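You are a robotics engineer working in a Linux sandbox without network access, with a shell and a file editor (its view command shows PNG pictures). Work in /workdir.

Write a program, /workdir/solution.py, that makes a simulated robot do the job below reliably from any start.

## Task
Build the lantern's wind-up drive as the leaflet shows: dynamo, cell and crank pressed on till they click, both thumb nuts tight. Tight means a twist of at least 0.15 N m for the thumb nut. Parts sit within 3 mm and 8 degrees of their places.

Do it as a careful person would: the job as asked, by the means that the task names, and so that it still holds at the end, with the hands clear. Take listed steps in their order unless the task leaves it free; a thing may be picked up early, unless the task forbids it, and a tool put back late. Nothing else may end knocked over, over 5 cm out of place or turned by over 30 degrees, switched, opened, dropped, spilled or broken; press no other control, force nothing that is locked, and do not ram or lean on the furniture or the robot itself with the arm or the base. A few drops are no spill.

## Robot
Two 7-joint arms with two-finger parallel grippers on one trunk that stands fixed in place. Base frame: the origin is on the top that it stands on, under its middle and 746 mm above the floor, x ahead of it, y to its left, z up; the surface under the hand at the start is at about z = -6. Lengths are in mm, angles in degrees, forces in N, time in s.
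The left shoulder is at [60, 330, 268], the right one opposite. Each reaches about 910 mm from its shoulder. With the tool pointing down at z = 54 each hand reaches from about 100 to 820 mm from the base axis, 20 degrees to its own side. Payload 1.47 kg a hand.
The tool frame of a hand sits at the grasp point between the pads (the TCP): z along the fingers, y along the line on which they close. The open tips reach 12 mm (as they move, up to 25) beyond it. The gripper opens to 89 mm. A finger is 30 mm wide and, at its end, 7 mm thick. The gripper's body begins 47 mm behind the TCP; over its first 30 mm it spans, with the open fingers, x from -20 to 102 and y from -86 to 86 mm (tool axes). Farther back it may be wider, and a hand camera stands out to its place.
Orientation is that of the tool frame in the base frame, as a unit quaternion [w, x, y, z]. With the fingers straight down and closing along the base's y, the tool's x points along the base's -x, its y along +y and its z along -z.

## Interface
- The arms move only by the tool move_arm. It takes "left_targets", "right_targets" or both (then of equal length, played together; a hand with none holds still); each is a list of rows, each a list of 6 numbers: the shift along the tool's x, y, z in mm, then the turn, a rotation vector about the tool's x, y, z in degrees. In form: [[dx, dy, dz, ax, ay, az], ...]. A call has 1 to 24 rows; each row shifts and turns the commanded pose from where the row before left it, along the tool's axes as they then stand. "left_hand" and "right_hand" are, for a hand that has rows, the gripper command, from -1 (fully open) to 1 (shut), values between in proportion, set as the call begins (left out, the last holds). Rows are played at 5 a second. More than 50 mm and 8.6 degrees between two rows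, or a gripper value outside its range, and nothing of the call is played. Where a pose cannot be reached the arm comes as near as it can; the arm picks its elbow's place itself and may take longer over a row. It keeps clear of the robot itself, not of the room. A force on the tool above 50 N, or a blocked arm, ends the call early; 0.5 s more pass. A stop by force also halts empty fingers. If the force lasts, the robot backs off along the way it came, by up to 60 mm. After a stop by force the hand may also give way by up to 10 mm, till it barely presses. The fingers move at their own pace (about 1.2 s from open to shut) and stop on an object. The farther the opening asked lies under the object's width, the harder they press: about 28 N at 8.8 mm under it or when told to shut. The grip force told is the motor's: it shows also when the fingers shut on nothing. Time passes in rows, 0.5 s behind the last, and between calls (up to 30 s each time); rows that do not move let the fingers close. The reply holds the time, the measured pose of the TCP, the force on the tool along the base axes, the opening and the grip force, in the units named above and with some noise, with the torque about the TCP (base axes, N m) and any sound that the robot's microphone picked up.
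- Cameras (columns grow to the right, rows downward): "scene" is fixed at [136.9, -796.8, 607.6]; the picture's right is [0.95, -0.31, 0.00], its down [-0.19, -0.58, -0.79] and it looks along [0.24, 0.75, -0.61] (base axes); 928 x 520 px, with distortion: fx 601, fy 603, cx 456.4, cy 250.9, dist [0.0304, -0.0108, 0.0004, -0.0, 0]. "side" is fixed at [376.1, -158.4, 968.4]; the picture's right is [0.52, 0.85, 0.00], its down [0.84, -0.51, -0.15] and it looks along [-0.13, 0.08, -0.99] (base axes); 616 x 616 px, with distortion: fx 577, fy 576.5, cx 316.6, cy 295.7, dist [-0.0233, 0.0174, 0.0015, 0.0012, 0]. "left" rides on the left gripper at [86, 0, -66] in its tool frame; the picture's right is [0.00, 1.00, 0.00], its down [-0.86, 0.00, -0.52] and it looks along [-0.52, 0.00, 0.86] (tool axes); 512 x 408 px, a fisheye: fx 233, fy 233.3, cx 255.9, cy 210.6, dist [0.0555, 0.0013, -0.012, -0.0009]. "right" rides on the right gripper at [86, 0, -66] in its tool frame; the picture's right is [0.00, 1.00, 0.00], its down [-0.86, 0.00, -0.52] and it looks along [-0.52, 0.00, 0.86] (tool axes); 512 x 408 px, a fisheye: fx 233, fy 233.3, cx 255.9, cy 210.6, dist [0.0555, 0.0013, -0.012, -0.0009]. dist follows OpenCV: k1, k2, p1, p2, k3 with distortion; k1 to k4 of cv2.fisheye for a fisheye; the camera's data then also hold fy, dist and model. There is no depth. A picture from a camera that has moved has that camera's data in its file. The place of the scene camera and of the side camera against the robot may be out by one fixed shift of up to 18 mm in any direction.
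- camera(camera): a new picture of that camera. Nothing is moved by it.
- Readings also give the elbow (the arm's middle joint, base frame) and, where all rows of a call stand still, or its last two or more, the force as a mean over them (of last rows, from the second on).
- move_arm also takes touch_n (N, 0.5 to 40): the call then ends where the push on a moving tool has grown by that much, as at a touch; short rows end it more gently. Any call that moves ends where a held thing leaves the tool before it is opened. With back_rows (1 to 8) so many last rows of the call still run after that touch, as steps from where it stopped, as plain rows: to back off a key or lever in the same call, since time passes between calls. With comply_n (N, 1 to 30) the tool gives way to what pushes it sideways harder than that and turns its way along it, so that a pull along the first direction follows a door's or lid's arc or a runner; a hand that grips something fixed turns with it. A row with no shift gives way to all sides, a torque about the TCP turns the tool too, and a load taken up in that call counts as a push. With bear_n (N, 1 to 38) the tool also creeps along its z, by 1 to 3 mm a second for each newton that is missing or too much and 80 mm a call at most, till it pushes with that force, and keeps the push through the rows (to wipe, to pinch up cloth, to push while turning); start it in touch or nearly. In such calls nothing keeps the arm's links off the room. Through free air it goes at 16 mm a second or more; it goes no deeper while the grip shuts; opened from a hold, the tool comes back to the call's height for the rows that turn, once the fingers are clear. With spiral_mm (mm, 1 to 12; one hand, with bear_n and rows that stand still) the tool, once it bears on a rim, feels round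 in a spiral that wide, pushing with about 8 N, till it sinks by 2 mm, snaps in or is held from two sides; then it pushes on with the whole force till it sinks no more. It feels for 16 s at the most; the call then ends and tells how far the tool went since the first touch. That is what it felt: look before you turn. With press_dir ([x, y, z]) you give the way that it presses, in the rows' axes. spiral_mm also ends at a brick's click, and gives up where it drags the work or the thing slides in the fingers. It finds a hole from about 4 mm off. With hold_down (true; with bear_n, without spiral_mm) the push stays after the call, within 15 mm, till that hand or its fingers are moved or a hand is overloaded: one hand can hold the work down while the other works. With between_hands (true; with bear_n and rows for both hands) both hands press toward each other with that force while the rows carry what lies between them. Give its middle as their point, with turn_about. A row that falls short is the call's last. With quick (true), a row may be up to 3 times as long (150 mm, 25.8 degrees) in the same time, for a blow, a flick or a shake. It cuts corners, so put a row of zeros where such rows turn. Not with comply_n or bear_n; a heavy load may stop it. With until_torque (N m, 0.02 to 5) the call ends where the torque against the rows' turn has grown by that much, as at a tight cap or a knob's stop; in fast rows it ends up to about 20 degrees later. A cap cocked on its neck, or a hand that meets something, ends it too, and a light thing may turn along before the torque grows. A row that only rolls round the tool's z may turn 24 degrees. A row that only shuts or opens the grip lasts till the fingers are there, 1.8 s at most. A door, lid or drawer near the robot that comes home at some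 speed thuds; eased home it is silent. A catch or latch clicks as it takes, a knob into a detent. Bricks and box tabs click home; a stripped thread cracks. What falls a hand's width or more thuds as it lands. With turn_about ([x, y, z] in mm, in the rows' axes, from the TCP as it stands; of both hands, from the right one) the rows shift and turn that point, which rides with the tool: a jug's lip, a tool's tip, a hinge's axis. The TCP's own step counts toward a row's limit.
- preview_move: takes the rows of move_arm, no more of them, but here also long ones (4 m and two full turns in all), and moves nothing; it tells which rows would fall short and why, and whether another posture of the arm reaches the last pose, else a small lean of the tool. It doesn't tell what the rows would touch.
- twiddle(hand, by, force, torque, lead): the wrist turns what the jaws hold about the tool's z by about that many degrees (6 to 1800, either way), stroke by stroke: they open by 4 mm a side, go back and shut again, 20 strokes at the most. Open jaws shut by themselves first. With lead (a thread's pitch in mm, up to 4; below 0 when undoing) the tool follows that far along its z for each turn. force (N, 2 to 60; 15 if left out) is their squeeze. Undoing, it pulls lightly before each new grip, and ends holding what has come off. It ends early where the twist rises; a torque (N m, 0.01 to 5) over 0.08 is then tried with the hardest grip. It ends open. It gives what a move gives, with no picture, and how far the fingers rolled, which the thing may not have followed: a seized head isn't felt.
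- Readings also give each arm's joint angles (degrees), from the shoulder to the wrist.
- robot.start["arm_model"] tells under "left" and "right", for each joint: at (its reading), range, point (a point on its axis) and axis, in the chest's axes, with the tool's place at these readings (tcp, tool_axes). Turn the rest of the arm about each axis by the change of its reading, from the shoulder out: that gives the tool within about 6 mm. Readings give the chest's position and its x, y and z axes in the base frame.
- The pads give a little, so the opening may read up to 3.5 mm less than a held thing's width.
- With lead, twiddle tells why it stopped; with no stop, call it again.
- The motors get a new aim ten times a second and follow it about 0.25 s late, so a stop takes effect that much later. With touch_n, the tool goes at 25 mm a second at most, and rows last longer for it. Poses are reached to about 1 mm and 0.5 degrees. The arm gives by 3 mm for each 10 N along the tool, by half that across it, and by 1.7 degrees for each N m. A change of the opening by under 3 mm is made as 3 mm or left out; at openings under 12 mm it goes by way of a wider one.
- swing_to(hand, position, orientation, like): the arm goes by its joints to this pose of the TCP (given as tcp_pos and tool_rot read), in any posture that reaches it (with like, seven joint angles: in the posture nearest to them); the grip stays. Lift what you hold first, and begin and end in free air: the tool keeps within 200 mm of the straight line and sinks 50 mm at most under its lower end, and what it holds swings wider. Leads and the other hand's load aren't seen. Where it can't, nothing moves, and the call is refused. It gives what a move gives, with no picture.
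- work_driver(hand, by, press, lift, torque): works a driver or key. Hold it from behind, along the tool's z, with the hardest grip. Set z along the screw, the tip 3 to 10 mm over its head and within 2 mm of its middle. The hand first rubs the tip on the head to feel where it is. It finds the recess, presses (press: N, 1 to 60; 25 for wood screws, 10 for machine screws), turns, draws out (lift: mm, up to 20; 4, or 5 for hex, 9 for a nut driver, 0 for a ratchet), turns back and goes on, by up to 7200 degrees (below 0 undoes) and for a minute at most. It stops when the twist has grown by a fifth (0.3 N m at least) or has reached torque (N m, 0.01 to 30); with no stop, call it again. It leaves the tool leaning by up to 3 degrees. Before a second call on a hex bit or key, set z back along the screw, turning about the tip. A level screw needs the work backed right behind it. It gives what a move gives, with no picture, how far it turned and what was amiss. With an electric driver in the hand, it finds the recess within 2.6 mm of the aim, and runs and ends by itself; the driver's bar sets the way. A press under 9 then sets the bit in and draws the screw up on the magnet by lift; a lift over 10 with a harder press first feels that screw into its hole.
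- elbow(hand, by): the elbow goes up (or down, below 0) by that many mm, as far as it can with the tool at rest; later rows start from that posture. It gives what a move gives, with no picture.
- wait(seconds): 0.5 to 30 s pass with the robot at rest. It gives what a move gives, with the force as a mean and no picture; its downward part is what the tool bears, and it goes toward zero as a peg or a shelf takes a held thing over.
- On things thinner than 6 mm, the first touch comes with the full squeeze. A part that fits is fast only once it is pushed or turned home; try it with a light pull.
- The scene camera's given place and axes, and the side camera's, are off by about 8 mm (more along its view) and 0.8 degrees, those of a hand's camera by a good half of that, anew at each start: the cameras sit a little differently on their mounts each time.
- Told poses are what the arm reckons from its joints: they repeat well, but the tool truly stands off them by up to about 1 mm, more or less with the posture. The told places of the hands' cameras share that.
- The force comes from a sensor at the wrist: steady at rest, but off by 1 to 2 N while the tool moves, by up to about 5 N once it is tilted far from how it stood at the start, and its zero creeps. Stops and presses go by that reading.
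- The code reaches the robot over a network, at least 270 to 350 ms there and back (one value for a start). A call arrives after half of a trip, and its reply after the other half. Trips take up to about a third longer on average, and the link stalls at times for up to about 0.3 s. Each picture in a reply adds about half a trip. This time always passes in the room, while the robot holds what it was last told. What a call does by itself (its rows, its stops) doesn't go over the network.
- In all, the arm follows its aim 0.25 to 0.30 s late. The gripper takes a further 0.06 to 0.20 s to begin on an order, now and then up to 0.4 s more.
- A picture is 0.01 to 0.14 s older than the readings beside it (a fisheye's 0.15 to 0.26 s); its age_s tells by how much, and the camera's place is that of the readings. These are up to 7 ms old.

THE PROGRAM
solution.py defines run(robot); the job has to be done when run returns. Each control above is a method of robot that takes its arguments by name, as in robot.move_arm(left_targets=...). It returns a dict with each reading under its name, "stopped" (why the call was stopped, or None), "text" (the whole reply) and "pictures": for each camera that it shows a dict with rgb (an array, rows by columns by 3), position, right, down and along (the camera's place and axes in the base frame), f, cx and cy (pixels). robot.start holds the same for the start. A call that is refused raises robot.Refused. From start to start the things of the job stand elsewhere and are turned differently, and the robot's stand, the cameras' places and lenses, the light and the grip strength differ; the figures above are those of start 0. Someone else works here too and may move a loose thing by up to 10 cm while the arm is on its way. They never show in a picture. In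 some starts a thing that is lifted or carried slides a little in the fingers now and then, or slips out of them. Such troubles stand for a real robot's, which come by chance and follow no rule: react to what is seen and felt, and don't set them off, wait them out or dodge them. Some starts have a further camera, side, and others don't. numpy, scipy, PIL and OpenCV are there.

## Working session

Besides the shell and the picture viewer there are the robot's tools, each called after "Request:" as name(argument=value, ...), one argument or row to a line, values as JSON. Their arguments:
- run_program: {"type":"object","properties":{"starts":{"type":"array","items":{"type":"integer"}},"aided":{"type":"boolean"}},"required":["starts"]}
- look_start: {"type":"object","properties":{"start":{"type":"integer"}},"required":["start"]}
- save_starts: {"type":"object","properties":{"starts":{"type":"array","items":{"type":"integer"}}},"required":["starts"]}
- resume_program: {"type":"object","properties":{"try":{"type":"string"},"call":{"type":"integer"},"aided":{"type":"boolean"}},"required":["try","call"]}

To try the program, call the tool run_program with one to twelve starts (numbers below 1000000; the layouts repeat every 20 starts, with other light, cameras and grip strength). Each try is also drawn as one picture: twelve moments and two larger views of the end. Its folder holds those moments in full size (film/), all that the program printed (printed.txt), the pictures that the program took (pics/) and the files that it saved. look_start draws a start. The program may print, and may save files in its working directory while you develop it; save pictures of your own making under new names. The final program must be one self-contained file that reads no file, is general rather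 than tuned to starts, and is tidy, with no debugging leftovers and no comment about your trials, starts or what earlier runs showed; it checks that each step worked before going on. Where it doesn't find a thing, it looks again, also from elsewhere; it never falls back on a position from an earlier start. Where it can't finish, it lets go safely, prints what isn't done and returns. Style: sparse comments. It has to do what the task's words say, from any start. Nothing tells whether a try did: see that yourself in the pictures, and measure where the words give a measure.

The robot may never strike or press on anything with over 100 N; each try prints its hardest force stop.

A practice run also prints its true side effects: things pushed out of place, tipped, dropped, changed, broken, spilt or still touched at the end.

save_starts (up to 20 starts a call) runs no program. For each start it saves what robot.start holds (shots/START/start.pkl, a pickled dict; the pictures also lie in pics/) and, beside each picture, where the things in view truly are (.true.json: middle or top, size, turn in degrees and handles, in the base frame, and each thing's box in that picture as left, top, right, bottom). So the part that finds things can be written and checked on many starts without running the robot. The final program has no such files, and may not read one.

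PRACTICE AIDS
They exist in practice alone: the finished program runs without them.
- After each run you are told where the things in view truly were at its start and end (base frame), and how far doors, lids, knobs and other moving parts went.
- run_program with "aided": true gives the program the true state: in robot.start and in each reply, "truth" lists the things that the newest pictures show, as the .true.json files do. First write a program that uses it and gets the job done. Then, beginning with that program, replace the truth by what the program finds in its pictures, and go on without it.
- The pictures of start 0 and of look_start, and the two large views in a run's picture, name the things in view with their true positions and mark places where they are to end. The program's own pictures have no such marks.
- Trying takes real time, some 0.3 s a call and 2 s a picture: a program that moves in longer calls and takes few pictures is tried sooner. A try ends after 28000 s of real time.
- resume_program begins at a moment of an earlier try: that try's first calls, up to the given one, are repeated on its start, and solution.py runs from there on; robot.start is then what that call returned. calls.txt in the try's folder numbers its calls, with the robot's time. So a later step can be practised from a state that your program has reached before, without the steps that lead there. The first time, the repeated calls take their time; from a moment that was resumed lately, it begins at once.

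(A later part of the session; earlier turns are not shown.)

```bash
cd /workdir && cat src/g_scene.py src/i_job.py dbg.py
```

```text
# ---------------------------------------------------------------- what stands where

LOOSE = (YELLOW, BLUE, WHITE, CELL, NUT, NUT, DYNAMO, CRANK)
STATIONS = ((80, 60), (250, 40), (250, -140), (80, -190))
FAR_STATIONS = ((380, -50), (330, 170), (220, -260), (0, -270), (0, -80))
FRAME_POINTS, HOLDER_POINTS = FRAME.surface(3.0), HOLDERS.surface(4.0)


class Thing:
    def __init__(self, kind, pose):
        self.kind, self.pose, self.seat = kind, pose, None

    @property
    def centre(self):
        return apply(self.pose, self.kind.middle)

    @property
    def tilt(self):
        return angle(self.pose[:3, 2], Z)


def convincing(kind):
    return {DYNAMO: 0.2, CRANK: 0.25, CELL: 0.35}.get(kind, 0.42)


class Scene(Mover):
    def __init__(self, robot):
        super().__init__(robot)
        self.cameras = {name: Camera(robot.start["pictures"][name]) for name in HANDS}
        self.frame = self.board = None
        self.things, self.levels = [], {}
        feet = [arm.chain.points[0] for arm in self.arms.values()]
        self.body = Shape([(x, y, 66, -20, 400) for x, y, _ in feet] + [(0, 0, 52, -20, 90), (0, 0, 62, -20, 8)],
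                          [(x - 90, x + 82, y - 82, y + 82, -20, 8) for x, y, _ in feet])
        self.body_points = Shape(boxes=self.body.boxes).surface(6.0)

    def solids(self, but=None):
        fixed = [(FRAME, self.frame), (HOLDERS, self.board), (LEAFLET, self.board @ LEAFLET_PLACE), (self.body, np.eye(4))]
        return fixed + [(thing.kind.shape, thing.pose) for thing in self.things if thing is not but]

    def space(self, but=None):
        points = [apply(thing.pose, thing.kind.points) for thing in self.things if thing is not but]
        fixed = [apply(self.frame, FRAME_POINTS), apply(self.board, HOLDER_POINTS), self.body_points]
        return Space(self.board, np.vstack(points + fixed))

    def set_frame(self, frame):
        for thing in self.things:
            if thing.seat:
                thing.pose = frame @ inv(self.frame) @ thing.pose
        self.frame = frame

    def use(self, arm):
        """Take heights as this arm reckons them."""
        lift = shift(0, 0, self.levels[arm.name] - self.board[2, 3])
        self.frame, self.board = lift @ self.frame, lift @ self.board
        for thing in self.things:
            thing.pose = lift @ thing.pose

    def arms_for(self, point):
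        def bother(arm):
            far = norm(point[:2] - arm.chain.points[0][:2])
            return far + 5 * max(230 - far, 0) + 0.2 * norm(arm.pose[:3, 3] - point)
        return sorted(self.arms.values(), key=bother)

    def snap(self, arm):
        pic = self.robot.camera(camera=arm.name)["pictures"][arm.name]
        self.robot.keep(self, arm, pic)  #dbg
        return View(pic, self.cameras[arm.name], arm.pose, arm.opening)

    def look(self, arm, point, size, views=(), wanted=None, at=None):
        self.go_see(arm, point, size, self.space(), [view.eye for view in views], self.solids(at), wanted)
        return self.snap(arm)

    def frame_in(self, view):
        solids = [(thing.kind.shape, inv(self.frame) @ thing.pose) for thing in self.things if thing.seat]
        for guess in spot_frame(view):
            mounted = [(shape, guess @ T) for shape, T in solids]
            frame = fit_frame(view, guess, mounted, (8, 6, 4, 3, 2, 1.5), lift=10)
            if edge_score(view, FRAME, frame, mounted)[1] > 0.27:
                return frame
        return None

    def overviews(self):
        for arm in self.arms.values():
            yield View(self.robot.start["pictures"][arm.name], self.cameras[arm.name], arm.pose, arm.opening)
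        open_air = Space(shift(2000, 0, 100), np.zeros((0, 3)))
        for x, y in itertools.product((330, 470), (0, -200, 200)):
            arm = self.arms["left" if y > 0 else "right"]
            with contextlib.suppress(Trouble):
                self.go(arm, shift(x, y, 310) @ DOWN, open_air)
            yield self.snap(arm)

    def find_frame(self):
        for view in self.overviews():
            self.frame = self.board = self.frame_in(view)
            if self.frame is not None:
                return
        raise Trouble("the frame is not to be seen")

    def side_of(self, arm):
        return 1 if arm.name == "right" else -1

    def calibrate(self, arm):
        """Circle the frame to learn how the camera sits on the hand."""
        side, views = self.side_of(arm), []
        for far, yaw, lean, ahead in ((320, 10, 0, 22), (190, 10, -20, 25), (170, 10, 20, 15), (190, 90, 0, 20),
                                      (190, 150, 0, 25)):
            T = turn(Z, heading(self.frame[:, 1]) - side * yaw) @ turn(Y, lean) @ DOWN
            eye = apply(self.frame, [0, 0, 30]) - (T @ turn(Y, -ahead))[:3, 2] * far
            with contextlib.suppress(Trouble):
                self.go(arm, placed(T, eye) @ shift(-CAMERA_AT), self.space())
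                views.append(self.snap(arm))
        guess = next((frame for frame in map(self.frame_in, views) if frame is not None), None)
        if guess is None or len(views) < 3:
            raise Trouble(f"the {arm.name} camera cannot be checked against the frame")
        self.frame = calibrate(views, guess)
        self.levels[arm.name] = self.frame[2, 3]
        balance(views[0], self.frame)
        self.robot.note('calib', arm.name, self.frame[:3, 3], heading(self.frame[:, 0]), views[0].camera.fix[:3, 3], [edge_score(v, FRAME, self.frame)[1] for v in views])  #dbg

    def feel_level(self, arm):
        """Touch the frame's floor: it fixes the camera's height better than pictures do."""
        spot = apply(self.frame, [10, -31, FLOOR + tip_reach(0)])
        T = shift(spot) @ turn(Z, heading(self.frame[:, 1]) + self.side_of(arm) * 90) @ DOWN
        arm.grip(0)
        self.go(arm, shift(0, 0, 8) @ T, self.space())
        free = arm.rest()[arm.name + "_ft_force"][2]
        touched = arm.follow([shift(0, 0, -4) @ T], 0.6, touch_n=3)
        push = arm.rest()[arm.name + "_ft_force"][2] - free
        error = arm.pose[2, 3] - spot[2]
        self.robot.note('level', arm.name, touched is not None, push, error)  #dbg
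        arm.rise(40)
        if touched and abs(error) < 3.5:
            camera = self.cameras[arm.name]
            camera.fix = shift(-error * TOOL_Z_IN_CAMERA) @ camera.fix
            self.levels[arm.name] += error

    def settle_board(self, views):
        guess = placed(self.board, [*self.board[:2, 3], self.frame[2, 3]])
        x = fit_edges(views, BOARD, lambda x: [slid(guess, x)] * len(views), [10, 10, 0.01, 2], (8, 6, 4, 3, 2),
                      self.solids(), step=6.0)
        x = fit_edges(views, HOLDERS, lambda y: [slid(guess, x + y)] * len(views), [2, 2, 0.01, 0.3], (4, 3, 2, 1.5)) + x
        return slid(guess, x)

    def survey(self):
        self.find_frame()
        rests = [(AXLE, shift(x, y, 0)) for x, y in BUSHES] + [(PLATE, shift(PLATE_REST))]
        views = []
        for arm in self.arms.values():
            self.things = [Thing(kind, self.board @ T) for kind, T in rests]
            self.calibrate(arm)
            if norm(self.frame[:2, 3] - self.board[:2, 3]) < 18:
                self.board = self.frame
            self.board = placed(self.board, [*self.board[:2, 3], self.frame[2, 3]])
            for x, y in STATIONS:
                with contextlib.suppress(Trouble):
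                    views.append(self.look(arm, apply(self.board, [self.side_of(arm) * x, y, 0]), 90))
            self.feel_level(arm)
            self.use(arm)
        self.robot.note('board', (inv(self.board) @ self.settle_board(views))[:3, 3])  #dbg
        self.board = self.settle_board(views)
        self.things = [Thing(kind, self.board @ T) for kind, T in rests]
        self.identify(views)

    def missing(self):
        kinds = list(LOOSE)
        for thing in self.things:
            if thing.kind in kinds:
                kinds.remove(thing.kind)
        return kinds

    def identify(self, views):
        spotter, space = Spotter(views, self.solids(), self.board), self.space()
        for kind in self.missing():
            best = (0.6 * convincing(kind), None)
            for place in itertools.islice(spotter.places(kind), 5):
                near = telling_views(views, place, self.solids())
                if len(near) > 1:
                    best = max(best, match_part(near, kind, place, self.solids(), space, 15.0), key=lambda m: m[0])
                if best[0] > convincing(kind):
                    break
            self.robot.note('identify', kind.name, best[0], best[1] is not None and (apply(best[1], kind.middle), angle(best[1][:3, 2], Z)))  #dbg
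            if best[1] is not None:
                self.things.append(Thing(kind, self.rested(kind, best[1])))
                spotter.hide(kind.shape, best[1])

    def search(self, kind, near):
        """Look about, from near outwards, until a loose part of the kind shows."""
        places = apply(self.board, [(side * x, y, 0) for x, y in STATIONS + FAR_STATIONS for side in (-1, 1)])
        near, views = np.array([*near[:2], self.board[2, 3]]), []
        for place in [near, near, near, *sorted(places, key=lambda place: norm(place - near))]:
            arm = self.arms_for(place)[0]
            self.use(arm)
            with contextlib.suppress(Trouble):
                self.open_to(arm, FULL_OPEN)
                views.append(self.look(arm, place, 80, views[-2:]))
                if len(views) % 3 == 0:
                    self.identify(views[-9:])
            if kind not in self.missing():
                return
        raise Trouble(f"no {kind.name} is to be seen")

    def open_to(self, arm, opening):
        if abs(arm.opening - opening) < 1.5:
            return
        space, sweep = self.space(), np.linspace(arm.opening, opening, 7)
        arm.rise(next((up for up in range(0, 120, 10) if min(space.hand_gap(shift(0, 0, up) @ arm.pose, *sweep)) > 5), 120))
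        arm.grip(opening)

    def rested(self, kind, T):
        """The pose with what is left of a tilt taken out, if no step of the ground could cause it."""
        centre = apply(T, kind.middle)
        if kind in (NUT, AXLE, PLATE) and T[2, 2] < 0:
            T = T @ about(kind.middle, turn(X, 180))
        axis = T[:3, 2]
        if angle(axis, Z) < (1.5 if kind in (AXLE, PLATE) else 150 / kind.radius):
            return about(centre, align(axis, Z)) @ T
        if kind.round and abs(angle(axis, Z) - 90) < min(280 / kind.height, 10):
            return about(centre, align(axis, axis * [1, 1, 0])) @ T
        return T

    def inspect(self, arm, thing):
        """Fix a loose part's pose from close by; forget the part if it is not there."""
        kind, views = thing.kind, []
        level = unit(thing.pose[:3, 2] * [1, 1, 0])
        for wanted in (level, None, -level) if kind is CELL and thing.tilt > 45 else (None,) * 3:
            views.append(self.look(arm, thing.centre, min(kind.radius, 45), views, wanted, thing))
        solids = self.solids(thing)
        if kind.colour == "steel":
            T = fit_part(views, kind, thing.pose, solids, (3, 3, 1, 1, 1, 3), (6, 4, 3, 2, 1.5))
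            score, least = np.mean([edge_score(view, kind.shape, T, solids)[1] for view in views]), 0.2
        else:
            (score, T), least = match_part(views, kind, thing.centre, solids, self.space(thing)), convincing(kind)
        self.robot.note('inspect', kind.name, score, apply(T, kind.middle), angle(T[:3, 2], Z), apply(T, kind.middle) - thing.centre, self.space().height(apply(T, kind.points)).min())  #dbg
        if score < least:
            self.forget(thing)
        thing.pose = self.rested(kind, T)

    def forget(self, thing):
        self.things.remove(thing)
        raise Trouble(f"the {thing.kind.name} is not where it was")


# ---------------------------------------------------------------- the job

PITCH, TIGHT = 1.0, 0.25


def clicked(reply):
    return "click" in reply["text"]


class Job(Planner):
    def pick(self, thing, plan):
        arm, kind, grasp = plan.arm, thing.kind, plan.grasp
        self.open_to(arm, plan.pick.opening)
        self.go(arm, shift(0, 0, plan.pick.rise) @ thing.pose @ grasp.tool, self.space(), plan.pick.joints)
        view, solids = self.snap(arm), self.solids(thing)
        pose = fit_part([view], kind, thing.pose, solids, (0.5, 0.5, 0.01, 0.01, 0.01, 0.3), (3, 2, 1.5))
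        count, score = edge_score(view, kind.shape, pose, solids, kind.rough)
        self.robot.note('pregrasp', kind.name, count, score, pose[:3, 3] - thing.pose[:3, 3])  #dbg
        if count > 25 and score < 0.15:
            raise Trouble(f"the {kind.name} has moved")
        if count > 25:
            thing.pose = pose
        T = thing.pose @ grasp.tool
        arm.steer(shift(0, 0, plan.pick.rise - 8) @ T)
        arm.steer(T, touch_n=5)
        if not arm.is_at(T, 1.6):
            raise Trouble(f"something is in the way at the {kind.name}")
        arm.grip(0)
        if abs(arm.opening - grasp.width) > 3.5:
            arm.grip(plan.pick.opening)
            raise Trouble(f"the fingers missed the {kind.name}")
        held = inv(arm.pose) @ thing.pose
        point = apply(held, grasp.point)
        arm.load = kind, shift(0, -point[1], 0) @ about(point, align((held @ grasp.tool)[:3, 1], Y)) @ held
        self.carried[arm.name] = thing, grasp, arm.opening

    def holds(self, arm):
        return bool(arm.load) and abs(arm.opening - self.carried[arm.name][2]) < 2.5

    def release(self, arm, opening, rise):
        thing = self.carried.pop(arm.name)[0]
        thing.pose, arm.load = arm.pose @ arm.load[1], None
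        arm.grip(opening)
        arm.rise(rise)

    def set_down(self, thing, plan):
        arm = plan.arm
        T = plan.goal @ plan.grasp.tool
        self.go(arm, shift(0, 0, plan.place.rise) @ T, self.space(thing), plan.place.joints)
        arm.follow([shift(0, 0, 8) @ T], 8.0, touch_n=5) or arm.follow([T], 1.2, touch_n=4)
        self.release(arm, plan.place.opening, plan.place.rise)

    def track_frame(self, view, thing):
        solids = [(other.kind.shape, other.pose) for other in self.things]
        frame = fit_frame(view, self.frame, solids, lift=0.01)
        count, score = edge_score(view, FRAME, frame, solids)
        self.robot.note('frame', count, score, (inv(self.frame) @ frame)[:3, 3], heading((inv(self.frame) @ frame)[:, 0]))  #dbg
        if score < 0.22:
            raise Trouble("the frame has moved")
        self.set_frame(frame)

    def track_load(self, arm, view):
        kind, held = arm.load
        point = apply(held, self.carried[arm.name][1].point)

        def slipped(x):
            return shift(x[:3]) @ about(point, turn(Y, x[3])) @ held

        x = fit_edges([view], kind.shape, lambda x: [view.tool @ slipped(x)], [0.3, 0.3, 0.03, 0.1], (3, 2, 1.5, 1.5), (), kind.rough, 1.0)
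        self.robot.note('load', x, edge_score(view, kind.shape, view.tool @ held, (), kind.rough), edge_score(view, kind.shape, view.tool @ slipped(x), (), kind.rough))  #dbg
        arm.load = kind, slipped(x)

    def mount(self, thing, seat, plan):
        arm, kind = plan.arm, thing.kind
        goal = inv(self.frame) @ plan.goal

        def tool(up):
            return shift(0, 0, up) @ self.frame @ goal @ inv(arm.load[1])

        def left():
            return (inv(self.frame @ goal) @ arm.pose @ arm.load[1])[2, 3]

        def where(tag):  #dbg
            self.robot.note(tag, (inv(self.frame @ seat.pose) @ arm.pose @ arm.load[1])[:3, 3], rotvec(arm.pose @ inv(tool(0))))  #dbg

        self.go(arm, tool(plan.place.rise), self.space(thing), plan.place.joints)
        arm.rest()
        view = self.snap(arm)
        self.track_load(arm, view)
        thing.pose = view.tool @ arm.load[1]
        self.track_frame(view, thing)
        for up in (plan.place.rise - 2, seat.depth + 4.5, seat.depth + 2):
            arm.steer(tool(up), touch_n=5)
        where('aimed')  #dbg
        arm.steer(tool(seat.depth - 3), 1.0, touch_n=3.5)
        where('entry')  #dbg
        if left() > seat.depth - 1.8:
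            arm.play([STILL] * 4, bear_n=8, spiral_mm=2)
            arm.aim = arm.pose
            where('spiral')  #dbg
            if left() > seat.depth - 1.8:
                raise Trouble(f"the {kind.name} does not find its place")
        if kind is NUT:
            self.run_down(arm)
            where('run down')  #dbg
        else:
            if left() > 1:
                arm.follow([shift(0, 0, -left() - 1) @ arm.aim], 4.0, touch_n=6)
                where('down')  #dbg
            reply = arm.play([STILL] * 12, bear_n=38 if seat.clicks else 8)
            arm.aim = arm.pose
            where('pressed')  #dbg
            arm.rise(0.3 * max(arm.force[2], 0))
            where('eased')  #dbg
            if left() > 2.5:
                raise Trouble(f"the {kind.name} does not go home")
        self.release(arm, plan.place.opening, plan.place.rise + 20)
        thing.seat, thing.pose = seat, self.frame @ goal
        view = self.snap(arm)
        self.track_frame(view, thing)
        self.robot.note('seated', edge_score(view, kind.shape, thing.pose, self.solids(thing), kind.rough))  #dbg

    def run_down(self, arm):
        for _ in range(5):
            reply = arm.call("twiddle", hand=arm.name, by=1800, force=15, torque=0.06, lead=PITCH)
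            if reply["stopped"]:
                break
        arm.aim = arm.pose

    def loose(self, kind):
        things = [thing for thing in self.things if thing.kind is kind and not thing.seat]
        return min(things, key=lambda thing: thing.tilt) if things else None

    def fit(self, seat):
        for _ in range(5):
            try:
                if not self.loose(seat.kind):
                    self.search(seat.kind, self.last_seen)
                thing = self.loose(seat.kind)
                self.last_seen = thing.centre
                arm = self.plan(thing, seat, self.arms_for(thing.centre)).arm
                self.use(arm)
                self.inspect(arm, thing)
                plan = self.plan(thing, seat, [arm])
                self.robot.note('plan', thing.kind.name, arm.name, plan.direct, plan.grasp.cost, plan.pick.cost, plan.place.cost, angle((thing.pose @ plan.grasp.tool)[:3, 2], -Z), angle((plan.goal @ plan.grasp.tool)[:3, 2], -Z), angle(plan.goal[:3, 2], Z))  #dbg
                self.pick(thing, plan)
                if plan.direct:
                    return self.mount(thing, seat, plan)
                self.set_down(thing, plan)
            except Trouble as trouble:
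                self.robot.note('TROUBLE', trouble)  #dbg
                print(trouble)  #dbg
                if any(arm.load for arm in self.arms.values()):
                    raise
        raise Trouble(f"the {seat.kind.name} could not be fitted")

    def build(self):
        self.carried = {}
        self.survey()
        self.last_seen = self.frame[:3, 3]
        for seat in SEATS:
            self.fit(seat)


def run(robot):
    robot = Spy(robot)  #dbg
    job = Job(robot)
    try:
        job.build()
    except Trouble as trouble:
        print("Not done:", trouble)
    robot.close()  #dbg


import pickle, sys, time
class Spy:
    def __init__(s, robot, quiet=False):
        s.r = robot; s.start = robot.start; s.Refused = robot.Refused; s.n = 0; s.log = open('log.txt', 'w'); s.last = dict(robot.start)
    def __getattr__(s, name):
        def f(**a):
            s.n += 1
            try:
                r = getattr(s.r, name)(**a)
            except s.r.Refused as e:
                print(s.n, name, 'REFUSED', e, {k: np.round(v, 1).tolist() for k, v in a.items() if k in ('position', 'like')}, file=s.log, flush=True); raise
            s.last.update(r)
            h = a.get('hand') or ('left' if 'left_targets' in a else 'right' if 'right_targets' in a else getattr(s, 'h', 'right') if 'h' in s.__dict__ else 'right')
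            s.h = h
            opts = {k: (np.round(np.sum(v, 0), 1).tolist() if 'targets' in k else round(v, 2) if isinstance(v, float) else v) for k, v in a.items() if k not in ('position', 'like', 'orientation', 'hand')}
            extra = [l for l in r['text'].split('\n') if not l.startswith(('left_', 'right_', 'chest', 'clock', 'left joints', 'right joints'))]
            st = f"t{r['clock']} p{r[h + '_tcp_pos']} F{r[h + '_ft_force']} M{r[h + '_wrist_torque']} o{r[h + '_opening']} g{r[h + '_finger_force']}" if h + '_tcp_pos' in r else ''
            if name == 'swing_to': st += f" q{np.round(r[h + '_joint angles']).astype(int).tolist()}"
            print(s.n, h[0], name, str(opts).replace("'", '').replace(' ', ''), st.replace(', ', ','), r['stopped'] or '', ' | '.join(extra), file=s.log, flush=True)
            return r
        return f
    def note(s, *a):
        def fmt(x):
            if isinstance(x, (float, np.floating)): return f'{x:.2f}'
            if isinstance(x, (list, tuple, np.ndarray)): return '[' + ','.join(map(fmt, x)) + ']'
            return str(x)
        print('##', f'@{s.n}', *map(fmt, a), file=s.log, flush=True)
    def keep(s, job, arm, pic):
        st = dict(n=s.n, hand=arm.name, pic=pic, tool=arm.pose, opening=arm.opening, fix=job.cameras[arm.name].fix, tint=job.cameras[arm.name].board_tint,
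                  frame=job.frame, board=job.board, things=[(t.kind.name, t.pose, SEATS.index(t.seat) if t.seat else None) for t in job.things],
                  load=arm.load and (arm.load[0].name, arm.load[1]), truth=s.last.get('truth'), by=sys._getframe(2).f_code.co_name + '_' + sys._getframe(3).f_code.co_name)
        pickle.dump(st, open(f'k{s.n:04d}.pkl', 'wb'))
    def close(s):
        print('calls', s.n, 'cpu', round(time.process_time()), 'clock', s.last['clock'])
```

```bash
cd /workdir && cat src/e_see.py src/f_find.py dev.py vis.py
```

```text
# ---------------------------------------------------------------- seeing

def ramp(v, low, high):
    return np.clip((v - low) / (high - low), 0, 1)


class Camera:
    """A hand camera: its lens, how it truly sits on its mount, and the board's colour as it sees it."""

    def __init__(self, pic):
        self.lens, self.fix = Lens(pic), np.eye(4)
        self.board_tint = np.array([-0.05, -0.05])


class View:
    def __init__(self, pic, camera, tool, opening):
        self.camera, self.lens, self.told, self.tool = camera, camera.lens, told_pose(pic), tool
        self.img = cv2.GaussianBlur(pic["rgb"].astype(np.float32), (0, 0), 0.6)
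        self.solids = [(seen_hand(round(opening)), tool)]

    @property
    def pose(self):
        return self.told @ self.camera.fix

    @property
    def eye(self):
        return self.pose[:3, 3]

    def project(self, P):
        return self.lens.project(apply(inv(self.pose), P))

    def scale(self, point):
        return self.lens.f[0] / norm(point - self.eye)

    def sees(self, P, solids=(), margin=1.0):
        uv, eye = self.project(P), self.eye
        size = np.array(self.lens.size[::-1])
        ok = (np.abs(uv - size / 2) < size / 2 - 5).all(-1) & (norm(uv - self.lens.c) < 0.48 * size[0])
        for shape, T in self.solids + list(solids):
            ok[ok] = shape.hits(apply(inv(T), eye), (P[ok] - eye) @ T[:3, :3], margin) > 1
        return ok

    def outline(self, shape, T, step, solids=()):
        """Visible edge points of a shape, with their pixels and normals."""
        P, along = shape.edges(apply(inv(T), self.eye), step)
        ok = self.sees(apply(T, P), solids)
        P, along = P[ok], along[ok]
        uv = self.project(apply(T, P))
        return P, uv, unit(self.project(apply(T, P + 0.1 * along)) - uv)[:, ::-1] * [1, -1]

    def snap(self, uv, normals, reach, rough=0.0):
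        """Offset along each normal to the likeliest edge within reach, and how clear that edge is."""
        pad = np.ceil(reach + 1.5 + 2 * rough)
        s = np.arange(-pad, pad + 0.1, 0.5)
        line = uv[:, None] + s[:, None] * normals[:, None]
        side = normals[:, None, ::-1] * [1, -1]
        taps = [sample(self.img, line + k * side) for k in np.linspace(-1, 1, 5) * (1 + 1.3 * rough)]
        profile, sideways = np.mean(taps, 0), (taps[-1] - taps[0]) / (2 + 2.6 * rough)
        if rough:
            profile = ndimage.gaussian_filter1d(profile, 2 * rough, axis=1)
        slope, s = norm(profile[:, 2:] - profile[:, :-2]) * (1 + rough / 2), s[2:-2]
        a, b, c = slope[:, :-2], slope[:, 1:-1], slope[:, 2:]
        faint = 2.0 + 0.03 * profile[:, 2:-2].mean(-1) + 1.5 * norm(sideways[:, 2:-2])
        clear = b * b / (b * b + faint * faint) * ((b >= a) & (b > c) & (np.abs(s) <= reach + 0.25))
        pick = np.arange(len(uv)), (clear * np.exp(-(s / reach) ** 2)).argmax(1)
        return s[pick[1]] + 0.25 * (a - c)[pick] / np.minimum((a - 2 * b + c)[pick], -1e-3), clear[pick]

    def colours(self, uv):
        """Red/green and blue/green log ratios against the board's, and brightness."""
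        rgb = sample(self.img, uv) + 2
        tint = np.log(rgb[..., ::2] / rgb[..., 1:2]) - self.camera.board_tint
        return tint[..., 0], tint[..., 1], rgb.mean(-1)

    def ambient(self):
        return cv2.medianBlur(self.img.mean(-1).astype(np.uint8), 151).astype(np.float32) + 1

    def paint(self, name, uv):
        """How much each pixel looks like the paint, from -1 to 1."""
        red, blue, light = self.colours(uv)
        shade = light / (sample(self.ambient, uv) + 1)
        gold = ramp(-blue, 0.18, 0.3) * ramp(red, 0, 0.08) * ramp(red, 0.5, 0.4)
        green = ramp(-red, 0.05, 0.16) * ramp(-blue, 0.02, 0.1)
        grey = ramp(red, 0.015, 0.04) * ramp(red, 0.14, 0.09) * ramp(blue, -0.08, -0.03) * ramp(blue, 0.12, 0.08)
        return 2 * {
            "yellow": np.maximum(gold, 0.5 * ramp(light, 215, 235)),
            "brass": np.maximum(gold, 0.5 * ramp(light, 215, 235)),
            "green": green,
            "blue": ramp(blue - red, 0.07, 0.17) * ramp(blue, 0.03, 0.1),
            "white": grey * ramp(shade, 0.4, 1.0),
            "black": (0.35 + 0.65 * grey) * ramp(shade, 0.95, 0.6) * (1 - gold),
            "steel": (0.5 + 0.15 * grey) * (1 - np.maximum(gold, green)),
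        }[name] - 1


@functools.lru_cache(maxsize=None)
def seen_hand(opening):
    return Shape(boxes=[(-24, 33, -56, 56, -90, -44)] + finger_boxes(opening))


def fit_edges(views, shape, poses, spread, reaches, solids=(), rough=0.0, step=1.5):
    """Find the small vector x, about `spread` in size, for which the shape at poses(x) lies on the views' edges."""
    x, prior = np.zeros(len(spread)), np.diag(1 / np.square(spread))
    to_camera = [inv(view.pose) for view in views]
    for reach in reaches:
        found, weights = [], []
        for view, T in zip(views, poses(x)):
            P, uv, normals = view.outline(shape, T, step, solids)
            offset, clear = view.snap(uv, normals, reach, rough * view.scale(T[:3, 3]))
            found.append((P, uv + np.clip(offset, -reach, reach)[:, None] * normals, normals))
            weights.append(clear)

        def misses(x):
            return np.concatenate([((view.lens.project(apply(C @ T, P)) - uv) * normals).sum(1)
                                   for view, C, T, (P, uv, normals) in zip(views, to_camera, poses(x), found)])

        miss, dx = misses(x), 0 * x
        J = np.stack([(misses(x + 0.01 * e) - miss) / 0.01 for e in np.eye(len(x))], 1)
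        for soft in (0.8, 0.5, 0.35, 0.3, 0.3):
            JW = J.T * np.concatenate(weights) / (1 + ((miss + J @ dx) / (soft * reach)) ** 2) ** 1.5
            dx = -np.linalg.solve(JW @ J + prior * reach, JW @ miss + prior @ x * reach)
        x = x + dx
    return x


def edge_score(view, shape, T, solids=(), rough=0.0):
    """How many edge points show in the view, and their share that lies on an edge."""
    _, uv, normals = view.outline(shape, T, 1.5, solids)
    scale = view.scale(T[:3, 3])
    offset, clear = view.snap(uv, normals, 2.0 + rough, rough * scale)
    return len(uv), (clear * np.exp(-(offset / (0.5 + scale * (0.4 + 0.4 * rough))) ** 2)).sum() / max(len(uv), 1)


def slid(T, x):
    return shift(x[0], x[1], x[2]) @ T @ turn(Z, x[3])


def spot_frame(view):
    """Rough poses of what looks like the frame's red base."""
    cell = 3.0
    xs, ys = np.arange(100, 700, cell), np.arange(-500, 500, cell)
    P = np.stack(np.meshgrid(xs, ys, [8.0]), -1).reshape(-1, 3)
    red, blue, _ = view.colours(view.project(P))
    mask = ((red > 0.5) & (blue > -0.45 * red) & view.sees(P)).reshape(len(ys), len(xs)).astype(np.uint8)
    mask = cv2.morphologyEx(cv2.morphologyEx(mask, cv2.MORPH_CLOSE, np.ones((3, 3))), cv2.MORPH_OPEN, np.ones((13, 13)))
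    for contour in cv2.findContours(mask, cv2.RETR_EXTERNAL, cv2.CHAIN_APPROX_SIMPLE)[0]:
        (i, j), (a, b), yaw = cv2.minAreaRect(contour)
        if 185 < max(a, b) * cell < 240 and 85 < min(a, b) * cell < 120 and cv2.contourArea(contour) > 0.7 * a * b:
            yield shift(xs[0] + i * cell, ys[0] + j * cell, 2) @ turn(Z, (yaw + 90 * (b > a)) % 180 - 180)


def fit_frame(view, guess, solids=(), reaches=(4, 2.5, 1.5, 1.5), lift=0.3):
    x = fit_edges([view], FRAME, lambda x: [slid(guess, x)], [10, 10, lift, 5], reaches, solids, step=2.5)
    return slid(guess, x)


def calibrate(views, frame):
    """Settle the mount of the views' camera and the frame's pose together."""
    camera = views[0].camera

    def mount(x):
        return shift(x[4:7]) @ spin(x[7:10])

    def poses(x):
        return [view.pose @ inv(view.pose @ mount(x)) @ slid(frame, x) for view in views]

    for reaches in ((16, 14, 12, 10, 8, 8, 6, 6, 4, 4), (3, 2, 2, 1.5, 1.5)):
        x = fit_edges(views, FRAME, poses, [10, 10, 10, 3] + [5] * 3 + [0.5] * 3, reaches, step=3.0)
        camera.fix, frame = camera.fix @ mount(x), slid(frame, x)
    return frame


def balance(view, frame):
    """Take the camera's colour cast from the board round the frame."""
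    P = apply(frame, list(itertools.product(range(-240, 241, 10), range(-110, 111, 10), [0])))
    red, blue, _ = view.colours(view.project(P[view.sees(P, [(FRAME, frame)])]))
    view.camera.board_tint = view.camera.board_tint + [np.median(red), np.median(blue)]


# ---------------------------------------------------------------- finding parts

class Patch:
    """Maps of a view around a point: edges in eight directions, then the paints of a kind."""

    def __init__(self, view, kind, centre, reach, slack):
        self.view, self.kind, self.centre = view, kind, centre
        self.ring = apply(align(Z, centre - view.eye), [turn(Z, a)[:3, 0] for a in np.arange(16) * 22.5]) * (kind.radius + 3)
        scale = view.scale(centre)
        half = int(1.25 * scale * (kind.radius + 1.8 * reach)) + 6
        self.corner, self.size = np.round(view.project(centre)) - half, 2 * half + 1
        uv = np.stack(np.meshgrid(np.arange(self.size), np.arange(self.size)), -1).astype(np.float32)
        rough = kind.rough * scale
        img = cv2.GaussianBlur(sample(view.img, uv + self.corner), (0, 0), 0.6 + rough)
        dx, dy = (cv2.Sobel(img, -1, *d) / 8 * (1 + rough / 2) for d in ((1, 0), (0, 1)))
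        ways = [np.array([np.cos(a), np.sin(a)], np.float32) for a in np.arange(8) * np.pi / 8]
        slopes = [norm(dx * a + dy * b) for a, b in ways]
        maps = []
        for k, (way, slope) in enumerate(zip(ways, slopes)):
            faint = 1.5 + 0.025 * img.mean(-1) + 1.5 * slopes[k - 4]
            crest = np.maximum(slope - 0.5 * np.maximum(*(sample(slope, uv + s * (3 + rough) * way) for s in (-1, 1))), 0)
            crest *= (slope >= sample(slope, uv + way)) & (slope >= sample(slope, uv - way))
            clear = crest ** 2 / (crest ** 2 + faint ** 2)
            steps = np.linspace(-1.5, 1.5, 2 * int(1.5 * slack * scale) + 3)
            wide = [cv2.warpAffine(clear, np.c_[np.eye(2), np.round(s * slack * scale * way)], clear.shape)
                    * np.exp(-s * s) for s in steps]
            maps.append(cv2.GaussianBlur(np.max(wide, 0), (0, 0), 0.7))
        self.maps = np.array(maps + [view.paint(name, uv + self.corner) for name in kind.paints], np.float32).ravel()

    def index(self, uv):
        return np.round(uv).astype(int) @ [1, self.size]

    def scores(self, T, offsets, solids):
        """Edge and paint agreement of the kind at T, for each shift of T."""
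        view, kind = self.view, self.kind
        moves = self.index(view.project(self.centre + offsets) - view.project(self.centre))

        def total(layers, uv):
            at = self.index(uv - self.corner) + layers * self.size ** 2
            return self.maps.take(at[:, None] + moves, mode="clip").sum(0)

        _, uv, normals = view.outline(kind.shape, T, kind.radius / 8, solids)
        layers = np.round(np.arctan2(normals[:, 1], normals[:, 0]) * 8 / np.pi).astype(int) % 8
        edges = (total(layers, uv) - 0.1 * len(uv)) / 60
        P, pieces, area = kind.faces(apply(inv(T), view.eye))
        shown = view.sees(apply(T, P), solids)
        inside = total(8 + pieces[shown], view.project(apply(T, P[shown]))) * area / kind.area
        ring = self.ring + apply(T, kind.middle)
        ring = ring[view.sees(ring, solids) & (kind.colour != "steel")]
        outside = (total(8 + kind.paints.index(kind.colour), view.project(ring)) + len(ring)) / 32
        return edges + 0.6 * (inside - outside)


def nudged(kind, T, x):
    return shift(x[:3]) @ about(apply(T, kind.middle), spin(x[3:6])) @ T


def fit_part(views, kind, T, solids, spread=(4, 4, 4, 15, 15, 15), reaches=(4, 3, 2, 1.5)):
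    """Each view may stand a little off its told place."""
    def poses(x):
        pose = nudged(kind, T, x)
        return [shift(own) @ pose for own in x[6:].reshape(-1, 3)]

    spread = list(spread) + [0.1] * 3 * len(views)
    return nudged(kind, T, fit_edges(views, kind.shape, poses, spread, reaches, solids, kind.rough))


def match_part(views, kind, centre, solids, space, reach=10.0):
    """The pose of the kind near the centre that suits all views best: (score, pose)."""
    def unsupported(T):
        low = space.height(apply(T, kind.points)).min()
        return 0.05 * max(-low - 3, 0) + 0.02 * np.clip(low - 8, 0, 10) + 0.15 * (T[2, 2] < -0.6)

    slack = max(2.0, reach / 6)
    axis = np.arange(-reach, reach + 0.1, slack)
    offsets = np.array([o for o in itertools.product(axis, repeat=3) if norm(o) < 1.2 * reach])
    patches = [Patch(view, kind, centre, reach, slack) for view in views]
    rough = []
    for R in kind.attitudes:
        T = shift(centre) @ R @ shift(-kind.middle)
        score = np.mean([patch.scores(T, offsets, solids) for patch in patches], 0)
        T = shift(offsets[score.argmax()]) @ T
        rough.append((score.max() - unsupported(T), T))
    patches = [Patch(view, kind, centre, reach, 0.8) for view in views]
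    fits = [fit_part(views, kind, T, solids) for _, T in sorted(rough, key=lambda r: -r[0])[:8]]
    return max(((np.mean([patch.scores(T, np.zeros((1, 3)), solids) for patch in patches]) - unsupported(T), T)
                for T in fits), key=lambda f: f[0])


class Spotter:
    """Finds places over the ground where several views agree on a paint."""
    CELL = 4.0

    def __init__(self, views, solids, board):
        xs, ys = np.arange(-460, 461, self.CELL), np.arange(-340, 250, self.CELL)
        self.views, self.points = views, apply(board, np.stack(np.meshgrid(xs, ys, [0, 9, 18, 28.0]), -1))
        self.pixels = [view.project(self.points) for view in views]
        self.feet = [view.eye + (self.points - view.eye) * (board[2, 3] - view.eye[2]) / (self.points - view.eye)[..., 2:]
                     for view in views]
        self.shown = [view.sees(feet, solids, 4.0) for view, feet in zip(views, self.feet)]

    def hide(self, shape, T):
        self.shown = [shown & view.sees(feet, [(shape, T)], 5.0)
                      for view, feet, shown in zip(self.views, self.feet, self.shown)]

    def places(self, kind):
        blur = (4.5 if kind.colour == "brass" else 0.33 * kind.radius) / self.CELL
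        votes = sum(shown * np.maximum(view.paint(kind.colour, uv), 0)
                    for view, uv, shown in zip(self.views, self.pixels, self.shown))
        heat = ndimage.gaussian_filter(votes / (sum(self.shown) + 1.0), (blur, blur, 0))
        heat -= ndimage.gaussian_filter(heat, (4 * blur, 4 * blur, 0))
        heat[..., 4 if kind is DYNAMO else 3 if kind in (NUT, CELL) else 2:] = 0
        while heat.max() > 0.09:
            best = self.points[np.unravel_index(heat.argmax(), heat.shape)]
            heat[norm((self.points - best)[..., :2]) < kind.radius + 8] = 0
            yield best


def telling_views(views, point, solids, count=4):
    """A few near views that see the point from different sides."""
    ring = point + 10 * np.array([X, Y, -X, -Y, Z])
    left, chosen = [view for view in views if view.sees(ring, solids).sum() > 3], []
    while left and len(chosen) < count:
        chosen.append(max(left, key=lambda view: view.scale(point) * min(
            [35] + [angle(view.eye - point, other.eye - point) for other in chosen])))
        left.remove(chosen[-1])
    return chosen
import pickle,glob,time,sys,os
for _f in sorted(glob.glob('/workdir/src/[a-z]_*.py')):
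    exec(compile(open(_f).read(),_f,'exec'))
from vis import save,tile,look_at
RUNS=['005_start0','005_start2','005_start14','006_start4','006_start9','006_start13','006_start17','006_start18','006_start19']
def tool_of(r,h):
    T=shift(r[h+'_tcp_pos']); T[:3,:3]=Rot.from_quat(np.roll(r[h+'_tool_rot'],-1)).as_matrix(); return T
def load(run):
    cams={};out=[]
    for f in sorted(glob.glob(f'/workdir/runs/{run}/snap*.pkl')):
        d=pickle.load(open(f,'rb')); p,r=d[:2]; w=os.path.basename(f)[:-4].split('_'); h='left' if 'left' in w else 'right'
        cams.setdefault(h,Camera(p))
        v=View(p,cams[h],tool_of(r,h),r[h+'_opening']); v.hand=h; v.tag=w[-1]; v.n=int(w[0][4:]); v.pic=p; v.r=r
        v.truth,v.c=d[2:] if len(d)>2 else (None,None)
        out.append(v)
    return out
def overlay(v,shape,T,px=300,solids=(),zoom=1.25,step=1.5):
    P,_=shape.edges(apply(inv(T),v.eye),step); al=v.project(apply(T,P))
    _,uv,_=v.outline(shape,T,step,solids)
    c=(al.min(0)+al.max(0))/2; k=px/(np.ptp(al,axis=0).max()*zoom)
    A=np.array([[-k,0,px/2+k*c[0]],[0,-k,px/2+k*c[1]]]);im=cv2.warpAffine((255*(np.clip(v.img,0,255)/255)**0.75).astype(np.uint8),A,(px,px),flags=cv2.INTER_CUBIC)
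    for q in uv@A[:,:2].T+A[:,2]:
        q=np.round(q).astype(int)
        if px>=300: cv2.circle(im,tuple(q),1,(0,255,255),-1)
        elif 0<=q.min() and q.max()<px: im[q[1],q[0]]=(0,255,255)
    return im
np.set_printoptions(precision=2,suppress=True,linewidth=170)
def loadcal(run):
    vs=load(run); cf=f'/tmp/cal_{run}.pkl'
    if not os.path.exists(cf):
        o={}
        for h in HANDS:
            sv=[v for v in vs if v.hand==h and v.tag=='survey']; fv=[v for v in vs if v.hand==h and v.tag=='frame']
            F=calibrate(sv+fv,fit_frame(sv[1],next(spot_frame(sv[1])),reaches=(8,6,4,3,2,1.5),lift=10)); o[h]=(F,sv[0].camera.fix)
        pickle.dump(o,open(cf,'wb'))
    o=pickle.load(open(cf,'rb'))
    for v in vs: v.F,v.camera.fix=o[v.hand]
    for h in HANDS:
        v=[v for v in vs if v.hand==h][1]; balance(v,v.F)
    return vs
TAGS=dict(yellow=YELLOW,blue=BLUE,white=WHITE,dynamo=DYNAMO,cell=CELL,nut=NUT,crank=CRANK)
def groups(tags=TAGS,runs=RUNS):
    for r in runs:
        vs=[v for v in loadcal(r) if not (r=='005_start14' and v.n>=32)]
        for k,g in itertools.groupby([v for v in vs if v.tag in tags],lambda v:(v.tag,tuple(v.c))):
            yield r,k[0],list(g)
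class Fake:
    Refused=Exception
    def __init__(s,n): s.start=pickle.load(open(f'/workdir/shots/{n}/start.pkl','rb'))
    def note(s,*a): print('##',*[np.round(x,2) if isinstance(x,(float,np.ndarray)) else x for x in a])
import numpy as np, cv2, pickle, glob
from base import *
def project(pic, P):
    P = np.asarray(P, float)
    d = P - pic['position']
    x, y, z = d @ pic['right'], d @ pic['down'], d @ pic['along']
    k = pic['dist']
    if pic['model'] == 'fisheye':
        r = np.hypot(x, y) + 1e-9; t = np.arctan2(r, z); t2 = t * t
        s = t * (1 + t2 * (k[0] + t2 * (k[1] + t2 * (k[2] + t2 * k[3])))) / r
        u, v = x * s, y * s
    else:
        x, y = x / z, y / z; r2 = x * x + y * y
        s = 1 + r2 * (k[0] + r2 * (k[1] + r2 * k[4]))
        u = x * s + 2 * k[2] * x * y + k[3] * (r2 + 2 * x * x)
        v = y * s + k[2] * (r2 + 2 * y * y) + 2 * k[3] * x * y
    return np.stack([pic['f'] * u + pic['cx'], pic['fy'] * v + pic['cy']], -1)
def plane_view(pic, c, eu, ev, w, h, res):
    uu, vv = np.meshgrid((np.arange(int(w/res)) - w/res / 2) * res, (np.arange(int(h/res)) - h/res / 2) * res)
    P = np.asarray(c) + uu[..., None] * eu + vv[..., None] * ev
    m = project(pic, P).astype(np.float32)
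    return cv2.remap(pic['rgb'], m[..., 0], m[..., 1], cv2.INTER_CUBIC)
def look_at(pic, c, w=80, px=400):
    d = np.asarray(c,float) - pic['position']; d /= np.linalg.norm(d)
    up = Z if abs(d[2])<0.98 else X
    r = np.cross(d, up); r /= np.linalg.norm(r); dn = np.cross(d, r)
    return plane_view(pic, c, r, dn, w, w, w / px)
def save(f, im): cv2.imwrite(f, np.ascontiguousarray(im[..., ::-1]) if im.ndim==3 else im)
def tile(ims, n):
    ims = list(ims)
    h=max(i.shape[0] for i in ims); w=max(i.shape[1] for i in ims)
    ims=[np.pad(i,((0,h-i.shape[0]),(0,w-i.shape[1]),(0,0))) for i in ims]
    while len(ims) % n: ims.append(ims[0] * 0)
    return np.vstack([np.hstack(ims[i:i + n]) for i in range(0, len(ims), n)])
def rays(pic, uv):
    uv=np.asarray(uv,float)
    x=(uv[...,0]-pic['cx'])/pic['f']; y=(uv[...,1]-pic['cy'])/pic['fy']
    rd=np.hypot(x,y)+1e-9; t=rd.copy(); k=pic['dist']
    for _ in range(8):
        t2=t*t; t=rd/(1+t2*(k[0]+t2*(k[1]+t2*(k[2]+t2*k[3]))))
    s=np.sin(t)/rd
    return (x*s)[...,None]*pic['right']+(y*s)[...,None]*pic['down']+np.cos(t)[...,None]*pic['along']
def corr(pic, c):
    A=np.stack([pic['right'],pic['down'],pic['along']],1)
    q=dict(pic); q['position']=pic['position']+A@c[:3]
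    A=A@Rot.from_rotvec(np.radians(c[3:6])).as_matrix()
    q['right'],q['down'],q['along']=A.T
    if len(c)>6:
        q['f']=pic['f']+c[6];q['fy']=pic['fy']+c[6];q['cx']=pic['cx']+c[7];q['cy']=pic['cy']+c[8]
    return q
```

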